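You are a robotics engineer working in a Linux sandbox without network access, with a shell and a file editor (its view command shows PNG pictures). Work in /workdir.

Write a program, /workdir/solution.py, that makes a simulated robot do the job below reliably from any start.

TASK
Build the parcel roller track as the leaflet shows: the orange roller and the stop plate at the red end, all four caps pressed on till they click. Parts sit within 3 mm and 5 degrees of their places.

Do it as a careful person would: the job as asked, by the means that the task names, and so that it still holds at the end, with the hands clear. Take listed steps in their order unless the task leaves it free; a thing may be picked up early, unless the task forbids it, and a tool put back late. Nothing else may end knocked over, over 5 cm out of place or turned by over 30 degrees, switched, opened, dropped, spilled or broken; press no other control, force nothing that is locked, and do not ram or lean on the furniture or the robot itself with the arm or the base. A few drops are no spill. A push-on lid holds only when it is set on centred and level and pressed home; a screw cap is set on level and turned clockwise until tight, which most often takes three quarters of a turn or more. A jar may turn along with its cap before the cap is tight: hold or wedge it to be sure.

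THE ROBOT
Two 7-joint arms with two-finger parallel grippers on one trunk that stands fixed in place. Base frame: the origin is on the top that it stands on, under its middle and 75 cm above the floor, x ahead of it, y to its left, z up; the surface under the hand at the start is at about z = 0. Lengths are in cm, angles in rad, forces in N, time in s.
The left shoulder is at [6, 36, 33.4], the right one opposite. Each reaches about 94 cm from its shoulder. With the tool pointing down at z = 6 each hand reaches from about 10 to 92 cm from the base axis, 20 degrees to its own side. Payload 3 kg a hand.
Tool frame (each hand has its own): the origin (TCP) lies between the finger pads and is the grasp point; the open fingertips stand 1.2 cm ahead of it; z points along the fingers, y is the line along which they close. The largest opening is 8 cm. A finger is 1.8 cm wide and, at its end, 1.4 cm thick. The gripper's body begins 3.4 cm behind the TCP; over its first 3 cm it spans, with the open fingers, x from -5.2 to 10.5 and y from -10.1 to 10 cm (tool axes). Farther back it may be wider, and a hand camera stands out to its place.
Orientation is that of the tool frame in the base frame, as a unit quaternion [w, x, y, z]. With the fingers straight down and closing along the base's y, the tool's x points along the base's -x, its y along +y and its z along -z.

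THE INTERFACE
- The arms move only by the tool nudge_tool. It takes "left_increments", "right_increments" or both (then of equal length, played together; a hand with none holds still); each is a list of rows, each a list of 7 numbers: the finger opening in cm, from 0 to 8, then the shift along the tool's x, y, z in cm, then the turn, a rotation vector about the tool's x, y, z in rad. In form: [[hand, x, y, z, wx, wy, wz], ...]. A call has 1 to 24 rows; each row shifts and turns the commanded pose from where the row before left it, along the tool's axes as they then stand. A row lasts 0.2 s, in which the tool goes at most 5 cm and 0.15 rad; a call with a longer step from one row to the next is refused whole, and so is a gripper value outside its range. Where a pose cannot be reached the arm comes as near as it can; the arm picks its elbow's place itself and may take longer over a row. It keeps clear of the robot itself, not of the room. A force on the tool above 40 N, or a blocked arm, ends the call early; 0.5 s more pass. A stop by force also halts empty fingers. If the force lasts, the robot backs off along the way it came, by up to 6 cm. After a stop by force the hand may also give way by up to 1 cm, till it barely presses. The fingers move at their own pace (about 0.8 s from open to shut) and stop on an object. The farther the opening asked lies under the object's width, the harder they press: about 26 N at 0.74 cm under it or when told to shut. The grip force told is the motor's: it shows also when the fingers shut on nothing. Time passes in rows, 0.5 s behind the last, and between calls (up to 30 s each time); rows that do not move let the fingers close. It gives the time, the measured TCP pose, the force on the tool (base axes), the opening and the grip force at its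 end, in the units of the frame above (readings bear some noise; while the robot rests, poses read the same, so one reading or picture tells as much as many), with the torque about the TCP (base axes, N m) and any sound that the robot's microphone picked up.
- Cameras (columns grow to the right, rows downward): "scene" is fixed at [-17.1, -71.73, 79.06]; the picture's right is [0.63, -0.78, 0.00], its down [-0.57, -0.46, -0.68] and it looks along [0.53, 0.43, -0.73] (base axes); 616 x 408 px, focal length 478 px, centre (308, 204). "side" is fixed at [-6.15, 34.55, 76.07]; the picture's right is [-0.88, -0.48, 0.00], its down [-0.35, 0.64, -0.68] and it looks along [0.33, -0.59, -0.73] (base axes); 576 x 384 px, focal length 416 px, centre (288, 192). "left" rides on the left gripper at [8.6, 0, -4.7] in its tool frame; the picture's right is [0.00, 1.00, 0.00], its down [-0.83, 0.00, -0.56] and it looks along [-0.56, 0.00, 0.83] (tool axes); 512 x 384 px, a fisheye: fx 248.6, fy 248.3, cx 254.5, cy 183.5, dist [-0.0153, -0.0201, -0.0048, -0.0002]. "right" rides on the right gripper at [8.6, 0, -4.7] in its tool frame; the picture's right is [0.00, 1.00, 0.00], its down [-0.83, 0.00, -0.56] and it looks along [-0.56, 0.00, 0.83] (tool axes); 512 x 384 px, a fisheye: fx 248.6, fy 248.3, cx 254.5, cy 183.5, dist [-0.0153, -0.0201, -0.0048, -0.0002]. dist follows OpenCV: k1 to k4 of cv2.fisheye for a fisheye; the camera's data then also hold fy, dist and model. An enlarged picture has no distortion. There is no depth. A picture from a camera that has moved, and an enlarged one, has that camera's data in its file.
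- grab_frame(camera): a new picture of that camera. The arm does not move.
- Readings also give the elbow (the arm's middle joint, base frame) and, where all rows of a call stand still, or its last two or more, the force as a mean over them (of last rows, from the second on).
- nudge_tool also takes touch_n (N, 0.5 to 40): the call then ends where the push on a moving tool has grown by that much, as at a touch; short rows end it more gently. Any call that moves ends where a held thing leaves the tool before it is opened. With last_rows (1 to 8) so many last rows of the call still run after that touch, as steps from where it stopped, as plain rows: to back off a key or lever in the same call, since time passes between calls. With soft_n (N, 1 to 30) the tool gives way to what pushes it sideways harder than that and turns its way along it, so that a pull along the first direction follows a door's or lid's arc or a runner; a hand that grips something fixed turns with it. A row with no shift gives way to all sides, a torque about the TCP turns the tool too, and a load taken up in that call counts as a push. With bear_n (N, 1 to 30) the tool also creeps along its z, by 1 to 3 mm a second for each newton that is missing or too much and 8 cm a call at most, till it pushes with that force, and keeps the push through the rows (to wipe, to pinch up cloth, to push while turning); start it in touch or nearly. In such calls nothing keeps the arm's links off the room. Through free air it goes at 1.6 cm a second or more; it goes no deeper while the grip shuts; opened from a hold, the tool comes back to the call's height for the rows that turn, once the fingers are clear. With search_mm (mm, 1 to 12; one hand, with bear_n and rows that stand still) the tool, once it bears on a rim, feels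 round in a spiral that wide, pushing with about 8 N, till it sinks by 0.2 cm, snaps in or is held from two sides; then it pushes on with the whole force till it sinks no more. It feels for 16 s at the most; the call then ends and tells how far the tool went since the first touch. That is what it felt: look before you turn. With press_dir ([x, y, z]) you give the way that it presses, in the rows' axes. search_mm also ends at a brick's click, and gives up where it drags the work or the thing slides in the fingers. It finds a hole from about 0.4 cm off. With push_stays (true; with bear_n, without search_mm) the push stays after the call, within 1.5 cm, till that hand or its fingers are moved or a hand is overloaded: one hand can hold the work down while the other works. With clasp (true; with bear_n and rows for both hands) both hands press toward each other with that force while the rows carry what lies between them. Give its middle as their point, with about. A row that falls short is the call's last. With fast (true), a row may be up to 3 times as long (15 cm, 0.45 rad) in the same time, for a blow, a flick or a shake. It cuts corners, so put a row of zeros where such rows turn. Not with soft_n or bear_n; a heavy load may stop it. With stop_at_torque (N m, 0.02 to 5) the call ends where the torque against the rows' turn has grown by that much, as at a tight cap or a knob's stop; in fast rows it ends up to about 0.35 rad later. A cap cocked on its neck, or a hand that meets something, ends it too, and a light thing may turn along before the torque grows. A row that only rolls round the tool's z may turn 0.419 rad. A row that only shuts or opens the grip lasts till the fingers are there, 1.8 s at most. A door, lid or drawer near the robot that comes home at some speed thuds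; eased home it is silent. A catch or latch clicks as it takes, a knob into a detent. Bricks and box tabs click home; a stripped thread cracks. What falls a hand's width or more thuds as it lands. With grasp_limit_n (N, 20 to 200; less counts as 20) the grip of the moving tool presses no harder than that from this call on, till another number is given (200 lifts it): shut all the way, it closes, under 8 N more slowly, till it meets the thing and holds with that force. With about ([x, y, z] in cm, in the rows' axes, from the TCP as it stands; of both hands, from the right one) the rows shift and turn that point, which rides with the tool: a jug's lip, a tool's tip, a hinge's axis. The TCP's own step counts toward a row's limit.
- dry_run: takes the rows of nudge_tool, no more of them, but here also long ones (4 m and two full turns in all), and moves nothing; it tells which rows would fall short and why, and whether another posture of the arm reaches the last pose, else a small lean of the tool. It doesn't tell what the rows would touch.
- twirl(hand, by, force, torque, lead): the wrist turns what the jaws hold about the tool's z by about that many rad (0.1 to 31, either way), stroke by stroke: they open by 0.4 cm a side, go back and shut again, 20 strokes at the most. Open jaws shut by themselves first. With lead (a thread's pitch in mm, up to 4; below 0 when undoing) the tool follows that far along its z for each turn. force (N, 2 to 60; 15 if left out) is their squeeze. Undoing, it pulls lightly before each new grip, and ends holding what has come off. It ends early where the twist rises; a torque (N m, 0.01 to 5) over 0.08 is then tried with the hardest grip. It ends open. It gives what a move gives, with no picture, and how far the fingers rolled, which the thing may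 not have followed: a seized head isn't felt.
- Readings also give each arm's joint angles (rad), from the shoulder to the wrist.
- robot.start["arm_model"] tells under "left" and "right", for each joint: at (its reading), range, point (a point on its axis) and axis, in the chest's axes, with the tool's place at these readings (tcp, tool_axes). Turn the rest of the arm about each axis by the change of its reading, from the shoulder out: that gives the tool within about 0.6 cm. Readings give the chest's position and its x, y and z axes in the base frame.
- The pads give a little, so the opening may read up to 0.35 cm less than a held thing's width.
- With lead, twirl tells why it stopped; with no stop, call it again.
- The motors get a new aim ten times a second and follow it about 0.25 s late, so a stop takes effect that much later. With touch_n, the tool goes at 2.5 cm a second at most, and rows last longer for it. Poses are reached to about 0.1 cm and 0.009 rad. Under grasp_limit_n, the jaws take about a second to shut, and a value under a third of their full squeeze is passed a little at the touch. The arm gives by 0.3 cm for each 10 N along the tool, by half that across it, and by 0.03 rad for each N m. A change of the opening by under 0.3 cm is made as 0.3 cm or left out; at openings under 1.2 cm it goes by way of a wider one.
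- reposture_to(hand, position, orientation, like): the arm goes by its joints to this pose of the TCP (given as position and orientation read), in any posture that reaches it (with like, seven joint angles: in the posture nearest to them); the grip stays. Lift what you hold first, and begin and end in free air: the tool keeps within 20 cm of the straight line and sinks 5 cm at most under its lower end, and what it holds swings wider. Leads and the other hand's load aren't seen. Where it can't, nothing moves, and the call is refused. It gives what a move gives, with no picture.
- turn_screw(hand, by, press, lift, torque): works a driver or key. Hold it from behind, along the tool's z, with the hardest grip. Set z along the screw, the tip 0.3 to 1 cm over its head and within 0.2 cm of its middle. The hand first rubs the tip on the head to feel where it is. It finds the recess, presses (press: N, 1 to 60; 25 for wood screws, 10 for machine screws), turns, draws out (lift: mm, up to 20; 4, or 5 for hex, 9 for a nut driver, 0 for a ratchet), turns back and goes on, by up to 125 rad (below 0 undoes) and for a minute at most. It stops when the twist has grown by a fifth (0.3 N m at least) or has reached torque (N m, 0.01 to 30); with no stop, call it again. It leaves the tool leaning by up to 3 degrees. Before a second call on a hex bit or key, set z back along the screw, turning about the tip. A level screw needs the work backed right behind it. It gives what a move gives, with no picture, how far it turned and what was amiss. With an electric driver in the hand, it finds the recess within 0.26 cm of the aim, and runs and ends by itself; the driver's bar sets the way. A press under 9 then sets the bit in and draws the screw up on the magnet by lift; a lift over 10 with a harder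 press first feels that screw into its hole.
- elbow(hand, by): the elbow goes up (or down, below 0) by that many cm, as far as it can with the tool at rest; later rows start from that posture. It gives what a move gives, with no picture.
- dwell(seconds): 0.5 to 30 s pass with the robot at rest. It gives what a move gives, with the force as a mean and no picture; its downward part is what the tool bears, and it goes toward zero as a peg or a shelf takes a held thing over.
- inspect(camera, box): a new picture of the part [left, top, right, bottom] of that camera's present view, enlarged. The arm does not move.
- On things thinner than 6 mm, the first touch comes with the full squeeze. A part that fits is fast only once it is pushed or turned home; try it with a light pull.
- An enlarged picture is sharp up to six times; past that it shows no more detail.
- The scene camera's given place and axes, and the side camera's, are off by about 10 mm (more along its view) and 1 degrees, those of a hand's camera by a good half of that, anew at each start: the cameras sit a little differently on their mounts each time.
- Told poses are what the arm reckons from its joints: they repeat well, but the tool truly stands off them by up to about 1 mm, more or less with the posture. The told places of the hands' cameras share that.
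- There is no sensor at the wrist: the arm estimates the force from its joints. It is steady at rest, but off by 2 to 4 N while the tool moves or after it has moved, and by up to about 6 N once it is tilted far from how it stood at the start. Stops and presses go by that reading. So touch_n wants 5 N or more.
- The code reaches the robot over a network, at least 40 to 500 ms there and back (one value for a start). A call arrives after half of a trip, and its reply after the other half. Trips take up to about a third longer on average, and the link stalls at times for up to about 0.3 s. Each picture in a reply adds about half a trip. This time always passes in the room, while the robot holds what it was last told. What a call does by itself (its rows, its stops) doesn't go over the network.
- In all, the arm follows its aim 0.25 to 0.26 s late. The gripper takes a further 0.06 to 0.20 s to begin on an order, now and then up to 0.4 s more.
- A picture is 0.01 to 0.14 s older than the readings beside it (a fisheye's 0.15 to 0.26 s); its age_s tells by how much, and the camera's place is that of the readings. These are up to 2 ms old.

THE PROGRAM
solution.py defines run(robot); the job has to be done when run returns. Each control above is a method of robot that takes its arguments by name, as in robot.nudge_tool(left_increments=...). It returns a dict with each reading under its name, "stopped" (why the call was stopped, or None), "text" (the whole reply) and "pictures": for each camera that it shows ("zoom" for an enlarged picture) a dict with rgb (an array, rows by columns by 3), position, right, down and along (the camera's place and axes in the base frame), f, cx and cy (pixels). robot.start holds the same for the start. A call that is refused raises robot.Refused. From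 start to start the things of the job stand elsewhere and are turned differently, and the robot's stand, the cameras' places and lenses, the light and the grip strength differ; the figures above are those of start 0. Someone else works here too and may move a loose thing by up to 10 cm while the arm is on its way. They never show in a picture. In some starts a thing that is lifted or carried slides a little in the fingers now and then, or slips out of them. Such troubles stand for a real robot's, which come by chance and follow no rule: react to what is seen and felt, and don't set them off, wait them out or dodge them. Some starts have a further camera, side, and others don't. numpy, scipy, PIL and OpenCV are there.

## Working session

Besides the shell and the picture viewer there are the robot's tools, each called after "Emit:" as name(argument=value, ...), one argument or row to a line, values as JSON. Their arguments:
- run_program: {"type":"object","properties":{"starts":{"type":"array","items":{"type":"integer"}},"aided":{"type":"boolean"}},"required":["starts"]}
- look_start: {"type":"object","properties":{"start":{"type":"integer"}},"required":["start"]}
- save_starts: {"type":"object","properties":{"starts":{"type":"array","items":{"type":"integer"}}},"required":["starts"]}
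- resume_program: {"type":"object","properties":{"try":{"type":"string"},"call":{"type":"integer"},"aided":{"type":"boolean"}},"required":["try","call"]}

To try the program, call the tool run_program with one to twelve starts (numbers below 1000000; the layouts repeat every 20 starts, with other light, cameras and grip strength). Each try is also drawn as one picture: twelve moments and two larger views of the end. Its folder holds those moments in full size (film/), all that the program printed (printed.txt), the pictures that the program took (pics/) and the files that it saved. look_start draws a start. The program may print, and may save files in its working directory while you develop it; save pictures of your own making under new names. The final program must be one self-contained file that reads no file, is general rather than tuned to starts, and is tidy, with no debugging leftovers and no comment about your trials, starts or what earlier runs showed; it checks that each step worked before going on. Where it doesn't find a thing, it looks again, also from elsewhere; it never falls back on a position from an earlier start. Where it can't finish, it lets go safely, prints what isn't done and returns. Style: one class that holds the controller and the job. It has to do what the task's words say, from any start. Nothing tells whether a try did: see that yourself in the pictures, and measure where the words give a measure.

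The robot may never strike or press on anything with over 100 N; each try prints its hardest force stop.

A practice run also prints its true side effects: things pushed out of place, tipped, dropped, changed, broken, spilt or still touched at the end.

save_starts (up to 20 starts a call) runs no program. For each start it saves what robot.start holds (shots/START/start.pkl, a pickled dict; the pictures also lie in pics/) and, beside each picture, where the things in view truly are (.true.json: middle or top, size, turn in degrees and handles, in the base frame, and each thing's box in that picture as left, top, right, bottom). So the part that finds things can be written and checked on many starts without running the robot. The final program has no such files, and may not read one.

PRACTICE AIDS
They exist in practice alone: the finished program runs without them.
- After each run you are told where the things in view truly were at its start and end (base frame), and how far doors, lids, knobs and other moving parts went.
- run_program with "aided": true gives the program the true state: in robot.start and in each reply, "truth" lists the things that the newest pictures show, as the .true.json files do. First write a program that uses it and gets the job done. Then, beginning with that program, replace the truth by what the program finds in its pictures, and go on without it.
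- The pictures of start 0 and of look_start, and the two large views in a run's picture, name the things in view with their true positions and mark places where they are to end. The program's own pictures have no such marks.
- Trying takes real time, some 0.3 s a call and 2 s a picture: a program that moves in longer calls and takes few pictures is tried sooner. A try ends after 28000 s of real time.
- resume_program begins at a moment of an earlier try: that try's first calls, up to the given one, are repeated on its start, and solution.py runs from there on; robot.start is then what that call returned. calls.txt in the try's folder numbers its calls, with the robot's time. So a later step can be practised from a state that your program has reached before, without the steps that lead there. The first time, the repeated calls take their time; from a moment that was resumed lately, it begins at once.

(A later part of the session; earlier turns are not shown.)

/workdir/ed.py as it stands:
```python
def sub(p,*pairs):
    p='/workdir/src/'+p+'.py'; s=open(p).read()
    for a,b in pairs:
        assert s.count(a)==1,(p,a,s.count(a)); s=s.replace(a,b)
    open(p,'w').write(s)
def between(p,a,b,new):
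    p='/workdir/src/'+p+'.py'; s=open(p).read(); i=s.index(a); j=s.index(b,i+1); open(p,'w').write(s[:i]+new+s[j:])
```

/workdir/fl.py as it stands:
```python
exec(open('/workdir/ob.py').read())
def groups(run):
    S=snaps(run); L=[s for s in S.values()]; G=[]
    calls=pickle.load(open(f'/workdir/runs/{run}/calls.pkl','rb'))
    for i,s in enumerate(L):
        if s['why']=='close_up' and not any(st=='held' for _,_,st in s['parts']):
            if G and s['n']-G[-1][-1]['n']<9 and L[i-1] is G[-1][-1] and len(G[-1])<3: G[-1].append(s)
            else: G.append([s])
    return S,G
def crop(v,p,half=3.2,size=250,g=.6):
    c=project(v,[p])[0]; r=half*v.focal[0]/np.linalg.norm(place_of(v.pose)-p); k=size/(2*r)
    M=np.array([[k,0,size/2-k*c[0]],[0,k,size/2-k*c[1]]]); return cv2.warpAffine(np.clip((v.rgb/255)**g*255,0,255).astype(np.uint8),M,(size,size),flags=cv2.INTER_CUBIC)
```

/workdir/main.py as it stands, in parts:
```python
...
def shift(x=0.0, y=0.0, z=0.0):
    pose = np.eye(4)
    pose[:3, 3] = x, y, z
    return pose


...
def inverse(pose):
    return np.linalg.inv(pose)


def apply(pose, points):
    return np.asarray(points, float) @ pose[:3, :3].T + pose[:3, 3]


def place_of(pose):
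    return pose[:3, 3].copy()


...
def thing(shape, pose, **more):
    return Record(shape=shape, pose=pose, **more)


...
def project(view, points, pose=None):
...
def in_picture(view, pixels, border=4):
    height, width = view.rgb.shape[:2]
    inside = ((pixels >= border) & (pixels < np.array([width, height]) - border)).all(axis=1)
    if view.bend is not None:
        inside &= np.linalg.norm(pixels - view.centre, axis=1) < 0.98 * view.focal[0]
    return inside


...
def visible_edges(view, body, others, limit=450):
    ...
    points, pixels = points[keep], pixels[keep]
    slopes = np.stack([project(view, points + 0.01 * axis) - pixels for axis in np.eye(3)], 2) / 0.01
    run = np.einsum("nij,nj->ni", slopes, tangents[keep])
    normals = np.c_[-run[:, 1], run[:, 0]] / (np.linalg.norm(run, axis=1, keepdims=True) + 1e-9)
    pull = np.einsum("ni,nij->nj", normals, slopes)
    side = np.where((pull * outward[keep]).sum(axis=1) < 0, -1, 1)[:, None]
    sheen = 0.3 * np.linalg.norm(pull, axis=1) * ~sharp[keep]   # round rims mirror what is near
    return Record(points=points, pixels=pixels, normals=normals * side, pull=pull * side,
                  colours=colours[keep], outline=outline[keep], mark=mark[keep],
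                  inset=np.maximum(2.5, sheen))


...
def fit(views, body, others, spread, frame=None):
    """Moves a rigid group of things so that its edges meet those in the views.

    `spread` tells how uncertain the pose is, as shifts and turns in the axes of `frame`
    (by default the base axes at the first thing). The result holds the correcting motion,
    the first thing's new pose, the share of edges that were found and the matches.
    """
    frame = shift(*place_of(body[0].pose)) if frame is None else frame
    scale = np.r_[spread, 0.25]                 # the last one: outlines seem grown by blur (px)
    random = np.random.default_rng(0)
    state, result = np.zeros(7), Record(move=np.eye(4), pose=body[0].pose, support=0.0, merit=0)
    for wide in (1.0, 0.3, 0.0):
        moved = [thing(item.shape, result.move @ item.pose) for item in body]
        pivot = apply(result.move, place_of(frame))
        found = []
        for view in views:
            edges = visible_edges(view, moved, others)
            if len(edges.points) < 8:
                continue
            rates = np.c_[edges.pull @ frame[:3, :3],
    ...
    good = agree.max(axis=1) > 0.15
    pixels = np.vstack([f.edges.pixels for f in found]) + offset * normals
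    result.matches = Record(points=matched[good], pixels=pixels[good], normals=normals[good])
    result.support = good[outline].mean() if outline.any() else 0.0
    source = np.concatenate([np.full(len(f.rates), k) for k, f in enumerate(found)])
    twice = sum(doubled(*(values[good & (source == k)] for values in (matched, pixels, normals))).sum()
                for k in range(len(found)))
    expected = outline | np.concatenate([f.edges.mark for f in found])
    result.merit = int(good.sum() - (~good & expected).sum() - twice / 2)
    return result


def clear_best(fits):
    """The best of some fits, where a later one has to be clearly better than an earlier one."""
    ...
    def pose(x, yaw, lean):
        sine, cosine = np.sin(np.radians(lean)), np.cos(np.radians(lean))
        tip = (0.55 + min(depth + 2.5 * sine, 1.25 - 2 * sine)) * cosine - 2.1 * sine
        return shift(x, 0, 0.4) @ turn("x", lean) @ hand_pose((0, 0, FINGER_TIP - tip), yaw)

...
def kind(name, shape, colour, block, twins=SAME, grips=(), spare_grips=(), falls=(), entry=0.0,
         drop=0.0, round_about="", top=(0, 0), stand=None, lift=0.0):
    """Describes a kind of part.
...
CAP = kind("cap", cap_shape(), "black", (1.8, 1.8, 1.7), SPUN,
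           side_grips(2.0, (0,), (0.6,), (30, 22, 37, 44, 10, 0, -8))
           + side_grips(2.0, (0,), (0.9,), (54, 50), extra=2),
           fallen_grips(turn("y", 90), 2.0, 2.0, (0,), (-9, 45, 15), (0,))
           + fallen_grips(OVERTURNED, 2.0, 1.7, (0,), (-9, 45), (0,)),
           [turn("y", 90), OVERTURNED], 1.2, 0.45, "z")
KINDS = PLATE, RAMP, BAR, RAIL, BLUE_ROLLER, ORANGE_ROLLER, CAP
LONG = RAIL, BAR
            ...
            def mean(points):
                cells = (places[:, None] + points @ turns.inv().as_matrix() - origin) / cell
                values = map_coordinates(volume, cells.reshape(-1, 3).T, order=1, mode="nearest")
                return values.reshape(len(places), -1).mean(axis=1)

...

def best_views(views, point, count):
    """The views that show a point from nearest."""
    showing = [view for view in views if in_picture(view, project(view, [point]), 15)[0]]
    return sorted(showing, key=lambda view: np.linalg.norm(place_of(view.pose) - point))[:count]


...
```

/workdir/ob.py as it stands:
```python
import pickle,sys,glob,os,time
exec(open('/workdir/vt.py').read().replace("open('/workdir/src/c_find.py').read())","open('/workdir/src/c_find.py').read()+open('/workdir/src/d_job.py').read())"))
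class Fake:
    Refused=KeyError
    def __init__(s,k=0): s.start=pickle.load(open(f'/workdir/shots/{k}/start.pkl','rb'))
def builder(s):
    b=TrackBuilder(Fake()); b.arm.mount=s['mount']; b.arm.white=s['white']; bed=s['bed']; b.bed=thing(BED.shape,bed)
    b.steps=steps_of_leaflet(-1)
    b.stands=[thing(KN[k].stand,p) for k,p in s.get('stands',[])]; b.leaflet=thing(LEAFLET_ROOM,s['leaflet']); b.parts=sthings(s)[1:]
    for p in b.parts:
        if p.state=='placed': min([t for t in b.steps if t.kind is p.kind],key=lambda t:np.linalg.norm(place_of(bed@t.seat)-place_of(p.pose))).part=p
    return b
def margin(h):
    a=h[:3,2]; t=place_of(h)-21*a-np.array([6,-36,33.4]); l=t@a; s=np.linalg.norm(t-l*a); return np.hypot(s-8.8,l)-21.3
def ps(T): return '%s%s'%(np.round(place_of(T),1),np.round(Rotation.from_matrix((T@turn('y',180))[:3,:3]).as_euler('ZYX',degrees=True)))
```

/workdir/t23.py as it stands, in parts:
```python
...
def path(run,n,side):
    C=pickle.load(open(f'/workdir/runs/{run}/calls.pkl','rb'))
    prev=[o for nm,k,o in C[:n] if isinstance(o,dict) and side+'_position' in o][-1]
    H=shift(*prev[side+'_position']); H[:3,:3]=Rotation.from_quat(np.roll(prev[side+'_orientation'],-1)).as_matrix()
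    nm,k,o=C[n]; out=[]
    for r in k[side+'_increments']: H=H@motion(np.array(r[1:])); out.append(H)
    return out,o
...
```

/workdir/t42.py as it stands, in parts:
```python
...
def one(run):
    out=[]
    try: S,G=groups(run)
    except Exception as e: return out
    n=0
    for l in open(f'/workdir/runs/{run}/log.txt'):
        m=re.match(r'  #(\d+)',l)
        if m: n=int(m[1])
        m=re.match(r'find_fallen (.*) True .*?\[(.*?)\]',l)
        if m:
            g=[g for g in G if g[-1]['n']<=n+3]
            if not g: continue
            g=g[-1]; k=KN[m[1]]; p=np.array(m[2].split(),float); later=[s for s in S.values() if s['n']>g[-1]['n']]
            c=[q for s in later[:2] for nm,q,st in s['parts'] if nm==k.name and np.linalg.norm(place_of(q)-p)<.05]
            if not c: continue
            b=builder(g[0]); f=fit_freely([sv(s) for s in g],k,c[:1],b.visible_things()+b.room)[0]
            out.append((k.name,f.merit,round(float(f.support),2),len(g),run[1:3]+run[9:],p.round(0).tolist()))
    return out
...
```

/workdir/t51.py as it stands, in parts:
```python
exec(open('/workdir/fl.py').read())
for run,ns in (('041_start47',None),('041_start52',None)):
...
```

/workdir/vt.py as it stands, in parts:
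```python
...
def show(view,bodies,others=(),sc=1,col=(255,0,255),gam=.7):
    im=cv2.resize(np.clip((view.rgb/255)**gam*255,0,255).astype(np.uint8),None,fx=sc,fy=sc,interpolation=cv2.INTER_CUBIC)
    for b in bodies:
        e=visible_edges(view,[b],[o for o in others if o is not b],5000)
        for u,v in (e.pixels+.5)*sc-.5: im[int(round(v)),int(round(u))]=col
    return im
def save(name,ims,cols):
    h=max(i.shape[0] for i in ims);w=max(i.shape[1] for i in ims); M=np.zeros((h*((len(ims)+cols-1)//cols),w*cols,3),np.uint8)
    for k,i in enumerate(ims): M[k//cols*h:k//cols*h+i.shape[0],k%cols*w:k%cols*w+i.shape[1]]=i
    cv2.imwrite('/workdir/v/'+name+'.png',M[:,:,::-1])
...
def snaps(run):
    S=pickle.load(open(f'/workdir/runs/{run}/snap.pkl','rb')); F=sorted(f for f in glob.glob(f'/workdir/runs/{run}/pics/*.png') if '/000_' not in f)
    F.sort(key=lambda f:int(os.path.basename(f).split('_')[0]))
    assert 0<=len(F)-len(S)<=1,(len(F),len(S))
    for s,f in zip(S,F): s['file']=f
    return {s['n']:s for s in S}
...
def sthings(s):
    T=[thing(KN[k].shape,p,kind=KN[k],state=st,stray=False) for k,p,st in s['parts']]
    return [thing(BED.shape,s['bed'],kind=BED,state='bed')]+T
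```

```bash
cd /workdir && grep -B14 -A6 'passed its limit' runs/043_start65/log.txt | cut -c1-250; echo; grep -B10 -A8 '^!! close_on' runs/043_start58/log.txt | cut -c1-200
```

```text
  #369 487s R[36.54 14.11 2.54][165 36 -0] F[2 2 1] op2.50 J[0.4 0.9 0.8 2.0 -1.6 1.1 -0.7] 
  #370 489s R[36.54 14.11 2.55][165 36 -0] F[2 2 2] op1.40 J[0.4 0.9 0.8 2.0 -1.6 1.1 -0.7] 
  #371 490s R[36.52 14.10 5.00][165 36 -0] F[1 2 -2] op1.40 J[0.4 0.8 0.8 2.0 -1.5 1.1 -0.7] 
pick True   
  #373 496s R[19.63 -20.48 10.86][90 36 -0] F[0 -1 -0] op1.40 J[0.1 -0.3 1.1 3.0 0.0 0.9 -0.5] 
locate_held 1.00/189 1.00/189 1.00/305 guide bar[19.49 -23.83 9.99] y89.6 t0.2 slid[0.02 0.13 -0.04][-0.0 -0.2 -0.1] 
locate_track 0.91/364 0.91/364 0.86/257 [23.49 -23.99 1.32] y-90.2 t0.2 
  #378 500s R[17.89 -20.62 9.94][90 36 0] F[2 1 -1] op1.40 J[0.1 -0.3 1.1 3.0 0.0 0.9 -0.5] 
  #379 501s R[17.74 -20.59 9.92][90 36 0] F[2 1 -1] op1.40 J[0.1 -0.3 1.1 3.0 0.0 0.9 -0.4] 
  #380 502s R[17.76 -20.61 9.95][90 36 0] F[2 1 -2] op1.40 J[0.1 -0.3 1.1 3.0 0.0 0.9 -0.4] 
  #381 503s R[17.90 -20.63 9.93][90 36 0] F[2 1 -2] op1.40 J[0.1 -0.3 1.1 3.0 0.0 0.9 -0.4] 
  #382 504s R[17.77 -20.63 10.00][90 36 0] F[2 1 -1] op1.40 J[0.1 -0.3 1.1 3.0 0.0 0.9 -0.4] 
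  #383 506s R[17.76 -20.60 8.61][90 36 0] F[2 2 0] op1.40 J[0.0 -0.2 1.2 3.0 -0.1 0.8 -0.4] 
locate_held 0.98/183 0.98/183 0.98/297 guide bar[17.64 -23.99 7.78] y89.7 t0.2 slid[-0.01 0.10 0.01][-0.0 -0.3 -0.1] 
  #388 511s R[17.75 -20.56 6.12][90 36 0] F[2 1 -1] op1.40 J[-0.2 0.1 1.2 2.9 -0.6 0.8 0.0] stopped in row 11 (right hand): the force on the tool passed its limit at 44 N (the readings are from after the stop)
thread True h[0.08 0.06] 
  #389 512s R[17.74 -20.56 6.12][90 36 0] F[2 1 -1] op2.90 J[-0.2 0.1 1.2 2.9 -0.6 0.8 0.0] 
  #390 514s R[17.74 -20.55 11.11][90 36 0] F[1 1 0] op2.90 J[0.2 -0.4 1.1 3.0 0.1 0.9 -0.5] 
  #394 517s R[24.78 -20.57 13.16][90 36 0] F[-2 -2 0] op2.90 J[-0.0 -0.3 1.0 2.9 -0.1 0.9 -0.6] 
seated True 0.99/382 0.99/386 guide bar[17.65 -23.97 5.23] y89.8 t0.2 
workable_plan right guide bar[29.72 6.42 1.68] y-0.3 t0.0 cost 2.7 take[28.07 6.42 2.54][180 29 0] put[29.33 -22.31 6.12][90 29 0] hold[1.65 0.00 0.86][0 29 0] (2.3s)

  #508 732s R[17.81 -10.55 12.99][90 30 0] F[-1 1 -0] op3.39 J[-0.7 0.3 1.8 2.7 -0.5 1.1 0.0] 
  #512 735s R[24.79 -10.56 15.04][90 30 0] F[-2 -1 0] op3.39 J[-0.8 0.3 1.8 2.6 -0.6 1.2 -0.1] 
seated True 0.98/121 0.84/108 cap[17.65 -10.59 7.34] y90.0 t0.3 
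  #516 739s R[33.76 -10.55 20.06][90 30 0] F[-2 0 0] op3.39 J[-0.9 0.3 1.8 2.5 -0.6 1.3 -0.2] 
  #517 741s R[33.77 -10.55 20.07][90 30 0] F[-1 0 0] op3.39 J[-1.4 0.1 2.3 2.5 -0.4 1.2 -0.4] right hand out of reach, approached as far as the arm can: row 1
workable_plan right cap[34.63 -32.51 1.53] y-0.6 t0.0 cost 3.1 take[34.78 -32.51 2.39][-1 30 0] put[29.39 -37.44 8.19][-40 30 -0] hold[0.15 0.00 0.86][0 30 0] (4.9s)
  #520 751s R[34.84 -32.53 8.44][-1 30 -0] F[-0 -1 -1] op3.08 J[-1.8 -0.2 2.0 2.7 0.3 0.9 -0.2] 
  #523 754s R[34.89 -32.61 5.88][-0 30 0] F[-0 0 2] op3.08 J[-2.0 -0.4 2.2 2.7 0.5 0.9 -0.3] 
  #524 757s R[34.83 -32.59 2.39][-0 30 0] F[0 0 1] op3.08 J[-2.1 -0.5 2.3 2.6 0.7 0.8 -0.4] 
  #525 758s R[34.82 -32.58 2.39][-1 30 -0] F[0 0 0] op0.00 J[-2.1 -0.5 2.3 2.6 0.7 0.8 -0.4] 
!! close_on #525 the part is not between the fingers 
forget attempt cap[34.69 -32.46 1.53] y-0.6 t0.0 0.86/56 
cap: the part is not between the fingers
  #526 759s R[34.82 -32.58 2.39][-1 30 -0] F[0 0 0] op0.39 J[-2.1 -0.5 2.3 2.6 0.7 0.8 -0.4] 
  #527 762s R[34.83 -32.59 6.33][-1 30 -0] F[-0 -1 -1] op0.39 J[-1.9 -0.3 2.1 2.7 0.5 0.9 -0.3] 
  #529 764s R[43.80 -32.66 11.36][-1 30 -0] F[-2 1 -2] op0.39 J[-2.0 -0.4 2.1 2.4 0.4 1.1 -0.2] 
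  #530 766s R[43.82 -32.66 11.35][-1 30 -0] F[-2 1 -1] op0.39 J[-2.4 -0.2 2.5 2.4 0.2 1.1 -0.1] right hand out of reach, approached as far as the arm can: row 1
  #532 769s R[35.95 -52.01 25.93][-0 34 0] F[-1 1 -0] op0.39 J[-2.4 0.4 2.1 2.4 -0.4 1.5 -0.1] 
  #536 774s R[35.93 -23.93 26.13][1 34 0] F[-1 1 0] op0.39 J[-2.1 0.3 2.4 2.5 0.0 1.4 0.4] 
```

```bash
cd /workdir && cat > t52.py <<'E'
exec(open('/workdir/fl.py').read())
run='043_start57'; S=snaps(run)
print([(n,s['why'],s['box']) for n,s in S.items() if 386<n<412])
ims=[]
for n in [n for n,s in S.items() if 386<n<412]:
    s=S[n]; v=sv(s); T=sthings(s); p=apply(s['bed'],(13.4,-5.85,6.2))
    if in_picture(v,project(v,[p]))[0]:
        im=crop(v,p,3,300); cv2.putText(im,str(n),(5,20),0,.6,(255,0,255),2); ims.append(im)
save('a',ims,4)
print(grep if 0 else open(f'runs/{run}/log.txt').read().count('thread'))
E
python t52.py; grep -E '^(calibrate_on|thread|slot_in|locate_track)' runs/043_start57/log.txt | cut -c1-170 | head -24
```

```text
[(389, 'locate_held', [96, 0, 416, 160]), (390, 'close_up', [151, 0, 292, 12]), (391, 'close_up', [200, 204, 284, 290]), (395, 'locate_held', [96, 0, 416, 160]), (396, 'close_up', [130, 0, 292, 8]), (397, 'close_up', [199, 227, 283, 311]), (400, 'locate_held', [96, 0, 416, 160]), (401, 'close_up', [131, 0, 292, 8]), (402, 'close_up', [199, 205, 283, 291]), (408, 'locate_held', [96, 0, 416, 160]), (409, 'close_up', [118, 0, 292, 8]), (410, 'close_up', [199, 201, 283, 287])]
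9
calibrate_on 0.93/394 0.91/389 0.95/399 0.92/389 0.83/330 0.91/383[23.56 -23.83 1.37] y-90.0 t0.2 mount[0.363 -0.529 -0.371 -0.007 0.002 0.005] (2.1s)
calibrate_on 0.89/362 0.82/324 0.88/360 0.85/340 0.93/396 0.96/417[23.68 -24.01 1.48] y-89.7 t0.2 mount[0.238 -0.100 0.310 0.006 -0.004 -0.004] (2.2s)
locate_track 0.90/383 0.90/385 0.87/560 [23.60 -23.90 1.31] y-90.0 t0.2 
thread True h[0.16 0.13] 
locate_track 0.84/336 0.85/339 0.75/344 [23.61 -23.85 1.36] y-90.0 t0.2 
thread True h[0.19 0.23] 
locate_track 0.94/401 0.94/403 0.92/438 [23.60 -23.91 1.40] y-90.0 t0.2 
slot_in True h[-0.06 -0.05] 
locate_track 0.93/393 0.93/393 0.95/479 [23.58 -23.91 1.38] y-89.9 t0.2 
slot_in True h[-0.04 -0.02] 
locate_track 0.91/368 0.90/357 0.96/473 [23.57 -23.92 1.39] y-90.0 t0.2 
slot_in True h[-0.01 -0.00] 
locate_track 0.92/346 0.92/346 0.95/440 [23.56 -23.95 1.38] y-90.0 t0.2 
slot_in True h[-0.03 0.01] 
locate_track 0.92/342 0.92/344 0.97/473 [23.55 -23.95 1.43] y-90.0 t0.2 
slot_in True h[-0.06 -0.05] 
locate_track 0.85/296 0.85/300 0.92/232 [23.53 -23.91 1.41] y-90.0 t0.2 
slot_in True h[2.38 2.33] 
locate_track 0.88/333 0.88/334 0.91/449 [23.59 -23.95 1.39] y-90.0 t0.2 
slot_in True h[0.00 0.01] 
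locate_track 0.81/286 0.81/281 0.86/242 [23.61 -23.86 1.32] y-90.0 t0.2 
thread False h[3.49 2.14] 
locate_track 0.86/325 0.86/319 0.95/219 [23.60 -23.87 1.33] y-90.3 t0.2 
thread False h[3.23 2.19] 
```

View /workdir/v/a.png

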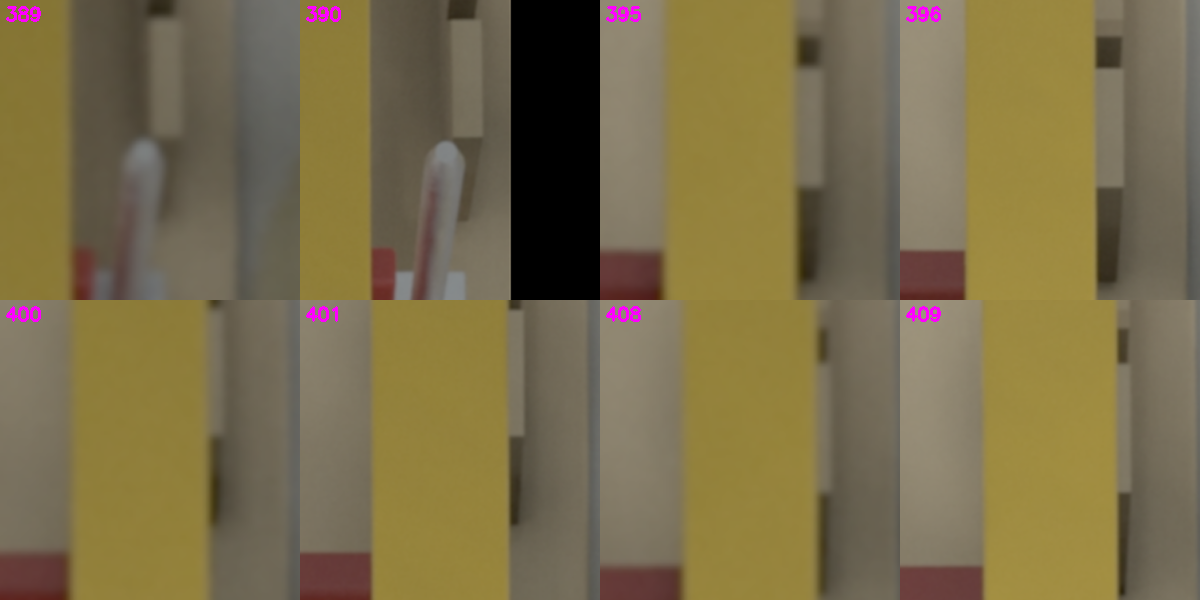

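```bash
cd /workdir && cat > t52.py <<'E'
exec(open('/workdir/fl.py').read())
run='043_start57'; S=snaps(run)
ims=[]
for n in (389,390,396,400,401,409):
    s=S[n]; v=sv(s); T=sthings(s); 
    im=show(v,[t for t in T if t.state in('held','bed')],T,1); k=460/im.shape[0]; im=cv2.resize(im,None,fx=min(k,600/im.shape[1]),fy=min(k,600/im.shape[1])); cv2.putText(im,str(n),(5,20),0,.6,(255,0,255),2); ims.append(im); print(n,v.rgb.shape,v.focal)
save('a',ims,3)
E
python t52.py
```

```text
389 (512, 512, 3) [236.6 236.6]
390 (512, 512, 3) [660.7 660.7]
396 (512, 512, 3) [550.1 550.1]
400 (512, 512, 3) [236.6 236.6]
401 (512, 512, 3) [555. 555.]
409 (512, 512, 3) [495.9 495.9]
```

View /workdir/v/a.png

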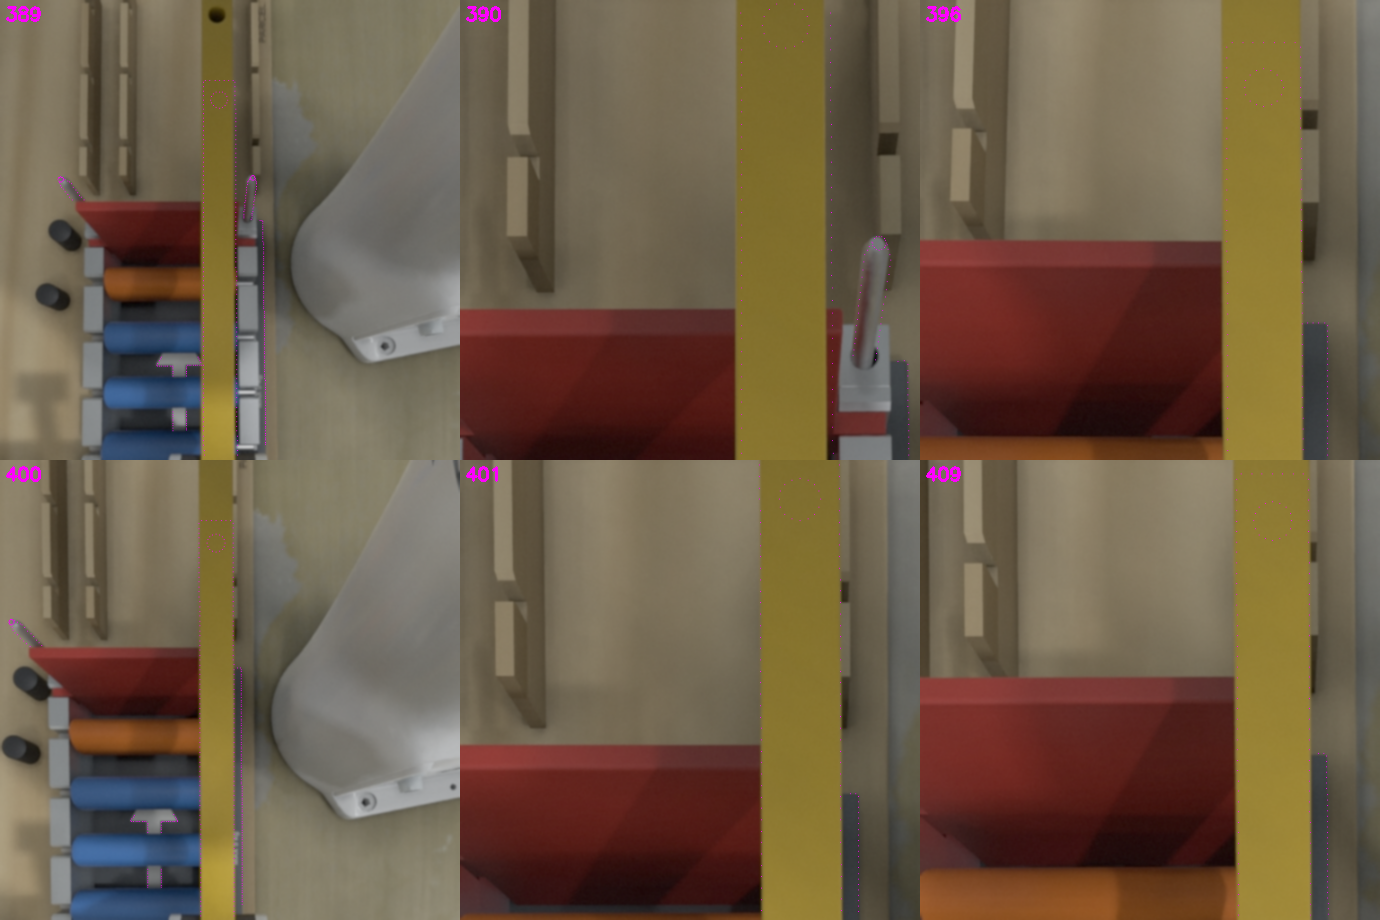

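```bash
cd /workdir && python - <<'E'
from ed import *
sub('b_vis',('''                  colours=colours[keep], outline=outline[keep], mark=mark[keep],
                  inset=np.maximum(2.5, sheen))''','''                  colours=colours[keep], outline=outline[keep], mark=mark[keep],
                  crosswise=np.abs(tangents[keep] @ body[0].pose[:3, 0]) < 0.7,
                  inset=np.maximum(2.5, sheen))'''),
('''    (by default the base axes at the first thing). The result holds the correcting motion,
    the first thing's new pose, the share of edges that were found and the matches.
''','''    (by default the base axes at the first thing). The result holds the correcting motion,
    the first thing's new pose, the matches, and the share of edges that were found: of all
    outlines (`support`), and of the edges that tell its place along its length (`lengthwise`).
'''),
('''    state, result = np.zeros(7), Record(move=np.eye(4), pose=body[0].pose, support=0.0, merit=0)
''','''    state = np.zeros(7)
    result = Record(move=np.eye(4), pose=body[0].pose, support=0.0, lengthwise=0.0, merit=0)
'''),
('''    result.merit = int(''','''    crosswise = expected & np.concatenate([f.edges.crosswise for f in found])
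    result.lengthwise = good[crosswise].mean() if crosswise.any() else 0.0
    result.merit = int('''))
E
cat > t53.py <<'E'
exec(open('/workdir/fl.py').read())
from multiprocessing import Pool
def job(run):
    S=snaps(run); L=list(S.values()); out=[]
    for i,s in enumerate(L):
        if s['why']=='pick':
            T=sthings(s); h=s['hand']; P=min([t for t in T[1:] if t.state=='loose'],key=lambda t:np.linalg.norm((place_of(t.pose)-place_of(h))[:2]) if t.kind not in LONG else abs(apply(inverse(t.pose),place_of(h))[1])+max(0,abs(apply(inverse(t.pose),place_of(h))[0])-5))
            V=[sv(s)]; sp=(0.3,0.3,0.04,0.003,0.003,0.02); fr=None
        elif s['why']=='locate_held':
            T=sthings(s); P=[t for t in T if t.state=='held'][0]; V=[sv(s)]; sp=(.25,.06,.25,.001,.05,.006); fr=P.pose
        else: continue
        if P.kind is CAP: continue
        O=[t for t in T if t is not P]; r=[]
        for d in ((0,2.5,-2.5,4.3,-4.3) if P.kind in LONG else (0,2,-2)):
            f=fit(V,[thing(P.shape,P.pose@shift(d))],O,sp,fr); r.append((f.support,f.lengthwise,abs((inverse(P.pose)@f.pose)[0,3])))
        out.append((run,s['n'],s['why'],P.kind.name,r))
    return out
runs=[os.path.basename(r) for r in sorted(glob.glob('runs/043_*')+glob.glob('runs/042_*'))]
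R=[x for o in Pool(8).map(job,runs) for x in o]; pickle.dump(R,open('t53.pkl','wb'))
for why in ('pick','locate_held'):
    for k in KINDS[:-1]:
        X=[x for x in R if x[2]==why and x[3]==k.name]; a=np.array([x[4] for x in X])
        bad=a[:,1:].reshape(-1,3); bad=bad[(bad[:,0]>.6)&(bad[:,2]>1)]
        print(why,k.name,len(X),'good low',np.sort(a[:,0,1])[:8].round(2),'med %.2f'%np.median(a[:,0,1]),'| shifted passing',len(bad),np.sort(bad[:,1])[::-1][:6].round(2))
print([(x[0],x[1],x[2],x[3],np.round(x[4][0],2)) for x in R if x[3] in('rail','guide bar') and x[4][0][1]<.5 and x[0]!='043_start57'])
E
nproc; time python t53.py
```

```text
2multiprocessing.pool.RemoteTraceback: 
"""
Traceback (most recent call last):
  File "/workdir/t53.py", line 10, in job
    T=sthings(s); P=[t for t in T if t.state=='held'][0]; V=[sv(s)]; sp=(.25,.06,.25,.001,.05,.006); fr=P.pose
                    ~~~~~~~~~~~~~~~~~~~~~~~~~~~~~~~~~^^^
IndexError: list index out of range
"""

The above exception was the direct cause of the following exception:

Traceback (most recent call last):
  File "/workdir/t53.py", line 19, in <module>
    R=[x for o in Pool(8).map(job,runs) for x in o]; pickle.dump(R,open('t53.pkl','wb'))
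                  ~~~~~~~~~~~^^^^^^^^^^
IndexError: list index out of range

real	0m54.447s
user	1m45.488s
sys	0m1.092s
```

```bash
cd /workdir && sed -i "s/        elif s\['why'\]=='locate_held':/        elif s['why']=='locate_held' and any(p[2]=='held' for p in s['parts']):/; s/Pool(8)/Pool(2)/" t53.py && time OMP_NUM_THREADS=1 OPENBLAS_NUM_THREADS=1 python t53.py
```

```text
pick stop plate 16 good low [0.89 0.92 0.93 0.94 0.95 0.95 0.95 0.96] med 0.96 | shifted passing 5 [0.51 0.51 0.48 0.47 0.47]
pick ramp 16 good low [0.51 0.6  0.61 0.63 0.65 0.8  0.9  0.92] med 0.93 | shifted passing 0 []
pick guide bar 37 good low [0.   0.23 0.31 0.46 0.71 0.92 0.92 0.92] med 1.00 | shifted passing 140 [1.   1.   0.46 0.46 0.46 0.46]
pick rail 32 good low [0.76 0.82 0.83 0.84 0.84 0.87 0.88 0.88] med 1.00 | shifted passing 128 [0.69 0.67 0.67 0.66 0.64 0.64]
pick blue roller 64 good low [0.72 0.8  0.83 0.85 0.88 0.88 0.9  0.91] med 0.97 | shifted passing 36 [0.52 0.43 0.41 0.41 0.38 0.36]
pick orange roller 16 good low [0.87 0.91 0.91 0.93 0.93 0.95 0.97 0.97] med 0.97 | shifted passing 0 []
locate_held stop plate 32 good low [0.6  0.71 0.82 0.83 0.83 0.84 0.85 0.86] med 0.92 | shifted passing 27 [0.69 0.63 0.6  0.56 0.56 0.53]
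locate_held ramp 32 good low [0.51 0.51 0.55 0.56 0.56 0.58 0.58 0.59] med 0.63 | shifted passing 20 [0.28 0.27 0.25 0.22 0.22 0.21]
locate_held guide bar 75 good low [0. 0. 0. 0. 0. 0. 0. 0.] med 1.00 | shifted passing 300 [1.   0.67 0.67 0.67 0.33 0.33]
locate_held rail 65 good low [0.8  0.87 0.9  0.9  0.91 0.93 0.93 0.93] med 1.00 | shifted passing 211 [0.93 0.9  0.9  0.82 0.81 0.81]
locate_held blue roller 128 good low [0.45 0.55 0.6  0.62 0.62 0.63 0.66 0.66] med 0.93 | shifted passing 66 [0.54 0.52 0.5  0.5  0.48 0.48]
locate_held orange roller 32 good low [0.69 0.79 0.82 0.83 0.83 0.86 0.86 0.87] med 0.93 | shifted passing 16 [0.42 0.41 0.38 0.38 0.38 0.38]
[('042_start47', 400, 'pick', 'guide bar', array([0.  , 0.23, 0.01])), ('043_start62', 361, 'pick', 'guide bar', array([0.  , 0.31, 0.1 ])), ('043_start62', 437, 'locate_held', 'guide bar', array([0.97, 0.17, 0.16]))]
real	0m41.884s
user	1m19.508s
sys	0m0.580s
```

```bash
cd /workdir && python - <<'E'
from ed import *
sub('c_find',('''def best_views(views, point, count):''','''def fit_along(views, part, others, spread, frame=None):
    """Fits a part; a long one also from places along its length, where its sides look the same."""
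    slides = sorted(np.arange(-10, 11), key=abs) if part.kind in LONG else [0]
    fits = [fit(views, [thing(part.shape, part.pose @ shift(x))], others, spread, frame) for x in slides]
    return clear_best(fits)


def best_views(views, point, count):'''))
E
awk '/^locate_held/ && /guide bar/' runs/043_start62/log.txt | cut -c1-140
cat > t54.py <<'E'
exec(open('/workdir/fl.py').read())
from multiprocessing import Pool
def job(run):
    S=snaps(run); L=list(S.values()); out=[]; rng=np.random.default_rng(int(run[-2:]))
    for i,s in enumerate(L):
        if s['why']=='pick':
            T=sthings(s); h=s['hand']; P=min([t for t in T[1:] if t.state=='loose'],key=lambda t:np.linalg.norm((place_of(t.pose)-place_of(h))[:2]) if t.kind not in LONG else abs(apply(inverse(t.pose),place_of(h))[1])+max(0,abs(apply(inverse(t.pose),place_of(h))[0])-5))
            V=[sv(s)]; sp=(0.3,0.3,0.04,0.003,0.003,0.02); fr=None
        elif s['why']=='locate_held' and any(p[2]=='held' for p in s['parts']):
            T=sthings(s); P=[t for t in T if t.state=='held'][0]; V=[sv(s)]; sp=(.25,.06,.25,.001,.05,.006); fr=P.pose
        else: continue
        if P.kind not in LONG: continue
        O=[t for t in T if t is not P]; r=[]
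        for d in (0,rng.uniform(1,9)*rng.choice((-1,1))):
            t=time.time(); f=fit_along(V,thing(P.shape,P.pose@shift(d),kind=P.kind),O,sp,fr); r.append((f.support,f.lengthwise,(inverse(P.pose)@f.pose)[0,3],d,time.time()-t))
        out.append((run,s['n'],s['why'],P.kind.name,np.array(r)))
    return out
runs=[os.path.basename(r) for r in sorted(glob.glob('runs/043_*')+glob.glob('runs/042_*'))]
R=[x for o in Pool(2).map(job,runs) for x in o]; pickle.dump(R,open('t54.pkl','wb'))
print(len(R),'time',np.mean([x[4][0,4] for x in R]))
for x in R:
    if np.abs(x[4][:,2]).max()>.6 or x[4][:,1].min()<.7: print(x[0][4:],*x[1:4],*x[4][:,:4].round(2))
E
time OMP_NUM_THREADS=1 OPENBLAS_NUM_THREADS=1 python t54.py
```

```text
locate_held 0.99/185 0.99/185 1.00/321 guide bar[20.33 -24.03 9.91] y89.7 t0.5 slid[0.00 -0.12 0.08][0.0 -0.2 -0.2] 
locate_held 0.99/183 0.99/183 0.99/317 guide bar[17.91 -24.00 7.96] y89.7 t0.1 slid[0.01 -0.12 0.08][0.0 -0.1 -0.2] 
locate_held 1.00/169 1.00/169 1.00/303 guide bar[27.56 -23.80 9.89] y89.9 t0.4 slid[0.13 -0.12 -0.11][-0.0 -0.2 -0.2] 
locate_held 1.00/169 1.00/169 1.00/301 guide bar[29.60 -23.94 7.82] y89.6 t0.1 slid[0.12 -0.14 -0.08][0.0 -0.2 0.1] 
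209 time 0.7590669376428048
start47 400 pick guide bar [ 0.  0. 10.  0.] [ 0.    0.    7.57 -2.43]
start57 370 pick guide bar [ 1.    1.   -4.31  0.  ] [ 1.   1.  -4.3 -3.7]
start57 381 pick guide bar [ 1.    1.   -4.14  0.  ] [ 1.    1.   -4.17 -4.86]
start57 389 locate_held guide bar [ 1.   1.  -4.1  0. ] [ 0.96  0.   -1.41  8.59]
start57 395 locate_held guide bar [ 1.    0.   -3.99  0.  ] [ 1.    0.   -3.59  5.4 ]
start57 400 locate_held guide bar [ 1.  0. -4.  0.] [ 1.    0.   -6.16 -6.16]
start57 408 locate_held guide bar [ 1.  0. -3.  0.] [ 1.    0.   -3.01 -3.01]
start57 413 locate_held guide bar [ 1.  0. -3.  0.] [ 1.    0.   -2.57  5.43]
start57 419 locate_held guide bar [ 1.    0.   -1.99  0.  ] [ 1.    0.   -3.77 -3.77]
start57 424 locate_held guide bar [ 0.99  0.   -2.    0.  ] [ 0.98  0.   -1.63  7.37]
start57 430 locate_held guide bar [ 1.    0.   -0.99  0.  ] [ 1.    0.   -1.28  5.71]
start57 435 locate_held guide bar [ 1.  0. -1.  0.] [ 1.    0.   -0.79  5.21]
start57 441 locate_held guide bar [1. 0. 0. 0.] [ 1.    0.   -0.1   2.89]
start57 446 locate_held guide bar [1. 0. 0. 0.] [ 1.   0.  -8.2 -8.2]
start57 452 locate_held guide bar [0.99 0.   0.01 0.  ] [0.99 0.   0.01 7.01]
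start57 457 locate_held guide bar [1. 0. 0. 0.] [1.   0.   0.56 1.56]
start57 467 locate_held guide bar [ 1.  0. -0.  0.] [1.   0.   0.81 8.82]
start59 100 locate_held rail [ 0.95  0.9  -4.33  0.  ] [ 0.95  0.9  -4.33  1.94]
start62 361 pick guide bar [0.   0.   8.95 0.  ] [ 0.    0.15  6.2  -2.89]
start63 419 locate_held guide bar [1.   1.   0.06 0.  ] [ 1.    0.67 -0.59  1.62]
real	2m47.456s
user	5m11.154s
sys	0m2.400s
```

```bash
cd /workdir && python - <<'E'
from ed import *
sub('c_find',('''    return clear_best(fits)


def best_views''','''    return max(fits, key=lambda found: found.support + found.lengthwise + 0.12 * (found is fits[0]))


def best_views'''))
E
sed -i "s/if np.abs(x\[4\]\[:,2\]).max()>.6 or x\[4\]\[:,1\].min()<.7:/if (np.abs(x[4][:,2]).max()>.6 or x[4][:,1].min()<.7) and not(x[0][-2:]=='57' and x[1]>400):/" t54.py; time OMP_NUM_THREADS=1 OPENBLAS_NUM_THREADS=1 python t54.py
```

```text
209 time 0.7627695530795595
start47 400 pick guide bar [0.   0.23 0.01 0.  ] [ 0.    0.23 -0.27 -2.43]
start57 370 pick guide bar [ 1.    1.   -4.31  0.  ] [ 1.   1.  -4.3 -3.7]
start57 381 pick guide bar [ 1.    1.   -4.14  0.  ] [ 1.    1.   -4.17 -4.86]
start57 389 locate_held guide bar [ 1.   1.  -4.1  0. ] [ 0.75  0.46 13.96  8.59]
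start57 395 locate_held guide bar [0.96 0.   0.01 0.  ] [ 0.73  0.43 13.9   5.4 ]
start57 400 locate_held guide bar [ 0.96  0.   -0.    0.  ] [  0.92   0.43 -15.9   -6.16]
start59 100 locate_held rail [ 0.94  0.8  -0.1   0.  ] [ 0.95  0.9  -4.33  1.94]
start62 361 pick guide bar [ 0.    0.31 -0.1   0.  ] [ 0.    0.38 -0.1  -2.89]
start63 419 locate_held guide bar [1.   1.   0.06 0.  ] [ 1.    0.67 -0.59  1.62]
real	2m49.202s
user	5m13.262s
sys	0m2.589s
```

```bash
cd /workdir && cp solution.py /tmp/sol_keep.py; cat > solution.py <<'E'
import numpy as np
from scipy.spatial.transform import Rotation as R
def run(robot):
    s=robot.start; M=R.from_quat(np.roll(s['right_orientation'],-1))
    print(s['right_position'],s['right_joint angles'],s['right_elbow'])
    def dry(d,w=(0,0,0),n=4):
        a=M.inv().apply(d)/n; b=M.inv().apply(w)/n
        t=robot.dry_run(right_increments=[[2.5,*map(float,a),*map(float,b)]]*n)['text']
        print(d,w,'OK' if 'every row is in reach' in t else t[:130].replace('\n',' '))
    for d in [(4,0,0),(-4,0,0),(0,4,0),(0,-4,0),(0,0,4),(4,0,4),(4,4,4),(4,-4,4),(0,4,4),(0,-4,4),(8,0,2),(4,4,0),(4,4,1)]: dry(d)
    for w in [(.4,0,0),(-.4,0,0),(0,.4,0),(0,-.4,0),(0,0,.4),(0,0,-.4)]: dry((0,0,1),w)
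    for by in (30,-8,-20,30):
        r=robot.elbow(hand='right',by=by); print('elbow',by,r['right_joint angles'],r['right_elbow'],r['right_position'],r['text'][-200:].split('\n')[-1])
E
echo ok
```

```text
ok
```

Emit:
resume_program(
  try="043_start57",
  call=539,
)

```text
start 57: the program ran to its end; ended at 727 s after 23 calls; force stops 0; side effects: track guide1 is still touched; picture: runs/044_start57/film.png
truly, at the start (base frame, cm): slotted rail middle [29.8, -4.0, 2.0], turned 0.0 degrees; yellow guide bar middle [29.8, 6.4, 1.7], turned 0.0 degrees; slotted rail middle [29.8, 1.2, 2.0], turned 0.0 degrees; yellow guide bar middle [31.8, 13.5, 1.7], turned 12.0 degrees; blue roller middle [22.4, -45.6, 2.1], turned -90.0 degrees; blue roller middle [22.4, -58.6, 2.1], turned -90.0 degrees; blue roller middle [37.2, -45.6, 2.1], turned -90.0 degrees; blue roller middle [37.2, -52.1, 2.1], turned -90.0 degrees; orange brake roller middle [22.4, -52.1, 2.1], turned -90.0 degrees; red stop plate middle [40.3, -13.5, 3.9], turned 0.0 degrees; green ramp middle [39.2, -33.0, 2.2], turned 0.0 degrees; push cap middle [34.8, -10.0, 1.5], turned -90.0 degrees; push cap middle [36.6, -16.3, 1.5], turned 66.0 degrees; push cap middle [34.8, -32.5, 1.5], turned -90.0 degrees; push cap middle [33.8, -38.1, 1.5], turned -144.0 degrees; track leaflet middle [55.2, -24.0, 13.3], turned -90.0 degrees
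truly, at the end (base frame, cm): slotted rail middle [17.8, -24.1, 2.8], turned -90.0 degrees; yellow guide bar middle [29.8, 6.4, 1.7], turned 0.0 degrees; slotted rail middle [29.5, -24.1, 2.8], turned -90.0 degrees; yellow guide bar middle [17.3, -28.0, 7.2], turned 88.0 degrees; blue roller middle [23.6, -15.5, 3.3], turned -90.0 degrees; blue roller middle [23.6, -24.1, 3.3], turned -90.0 degrees; blue roller middle [23.7, -19.8, 3.3], turned -90.0 degrees; blue roller middle [23.6, -28.4, 3.3], turned -90.0 degrees; orange brake roller middle [23.6, -32.7, 3.3], turned -90.0 degrees; red stop plate middle [23.6, -35.7, 4.5], turned -90.0 degrees; green ramp middle [23.6, -11.4, 3.0], turned -90.0 degrees; push cap middle [34.8, -10.0, 1.5], turned -90.0 degrees; push cap middle [36.6, -16.3, 1.5], turned 66.0 degrees; push cap middle [34.8, -32.5, 1.5], turned -90.0 degrees; push cap middle [33.8, -38.1, 1.5], turned -145.0 degrees; track bed middle [23.6, -24.0, 4.1], turned -90.0 degrees
, 13.18] [2.171, -0.447, -0.967, 3.033, -0.841, 1.377, 0.607] [16.89, -39.9, 63.9]
(4, 0, 0) (0, 0, 0) OK
(-4, 0, 0) (0, 0, 0) right hand would fall short: row 1, 2, 3, 4 (row 1: the arm would meet the robot's body; short by 0.9 cm and 0.0 rad; another post
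(0, 4, 0) (0, 0, 0) OK
(0, -4, 0) (0, 0, 0) right hand would fall short: row 1, 2, 3, 4 (row 1: the arm would meet the robot's body; short by 1.0 cm and 0.0 rad; no clear pos
(0, 0, 4) (0, 0, 0) right hand would fall short: row 1, 2, 3, 4 (row 1: the arm would meet the robot's body; short by 1.0 cm and 0.0 rad; another post
(4, 0, 4) (0, 0, 0) right hand would fall short: row 1, 2, 3, 4 (row 1: the arm would meet the robot's body; short by 1.3 cm and 0.0 rad; another post
(4, 4, 4) (0, 0, 0) OK
(4, -4, 4) (0, 0, 0) right hand would fall short: row 1, 2, 3, 4 (row 1: the arm would meet the robot's body; short by 1.7 cm and 0.0 rad; no clear pos
(0, 4, 4) (0, 0, 0) right hand would fall short: row 1, 2, 3, 4 (row 1: the arm would meet the robot's body; short by 1.2 cm and 0.0 rad; another post
(0, -4, 4) (0, 0, 0) right hand would fall short: row 1, 2, 3, 4 (row 1: the arm would meet the robot's body; short by 1.4 cm and 0.0 rad; no clear pos
(8, 0, 2) (0, 0, 0) OK
(4, 4, 0) (0, 0, 0) OK
(4, 4, 1) (0, 0, 0) OK
(0, 0, 1) (0.4, 0, 0) right hand would fall short: row 1, 2, 3, 4 (row 1: the arm would meet the robot's body; short by 0.2 cm and 0.105 rad; no clear p
(0, 0, 1) (-0.4, 0, 0) OK
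(0, 0, 1) (0, 0.4, 0) right hand would fall short: row 1, 2, 3, 4 (row 1: the arm would meet the robot's body; short by 0.2 cm and 0.087 rad; another po
(0, 0, 1) (0, -0.4, 0) OK
(0, 0, 1) (0, 0, 0.4) right hand would fall short: row 1, 2, 3, 4 (row 1: the arm would meet the robot's body; short by 0.2 cm and 0.105 rad; no clear p
(0, 0, 1) (0, 0, -0.4) OK
elbow 30 [2.171, -0.447, -0.967, 3.033, -0.841, 1.377, 0.607] [16.89, -39.9, 63.9] [17.31, -24.52, 13.18] chest axes: [[1.0, 0.0, 0.0], [0.0, 1.0, 0.0], [0.0, 0.0, 1.0]]
elbow -8 [2.171, -0.447, -0.967, 3.033, -0.841, 1.377, 0.607] [16.89, -39.9, 63.9] [17.31, -24.52, 13.18] chest axes: [[1.0, 0.0, 0.0], [0.0, 1.0, 0.0], [0.0, 0.0, 1.0]]
elbow -20 [2.171, -0.447, -0.967, 3.033, -0.841, 1.377, 0.607] [16.89, -39.9, 63.9] [17.31, -24.52, 13.18] chest axes: [[1.0, 0.0, 0.0], [0.0, 1.0, 0.0], [0.0, 0.0, 1.0]]
elbow 30 [2.171, -0.447, -0.967, 3.033, -0.841, 1.377, 0.607] [16.89, -39.9, 63.9] [17.31, -24.52, 13.18] chest axes: [[1.0, 0.0, 0.0], [0.0, 1.0, 0.0], [0.0, 0.0, 1.0]]
```

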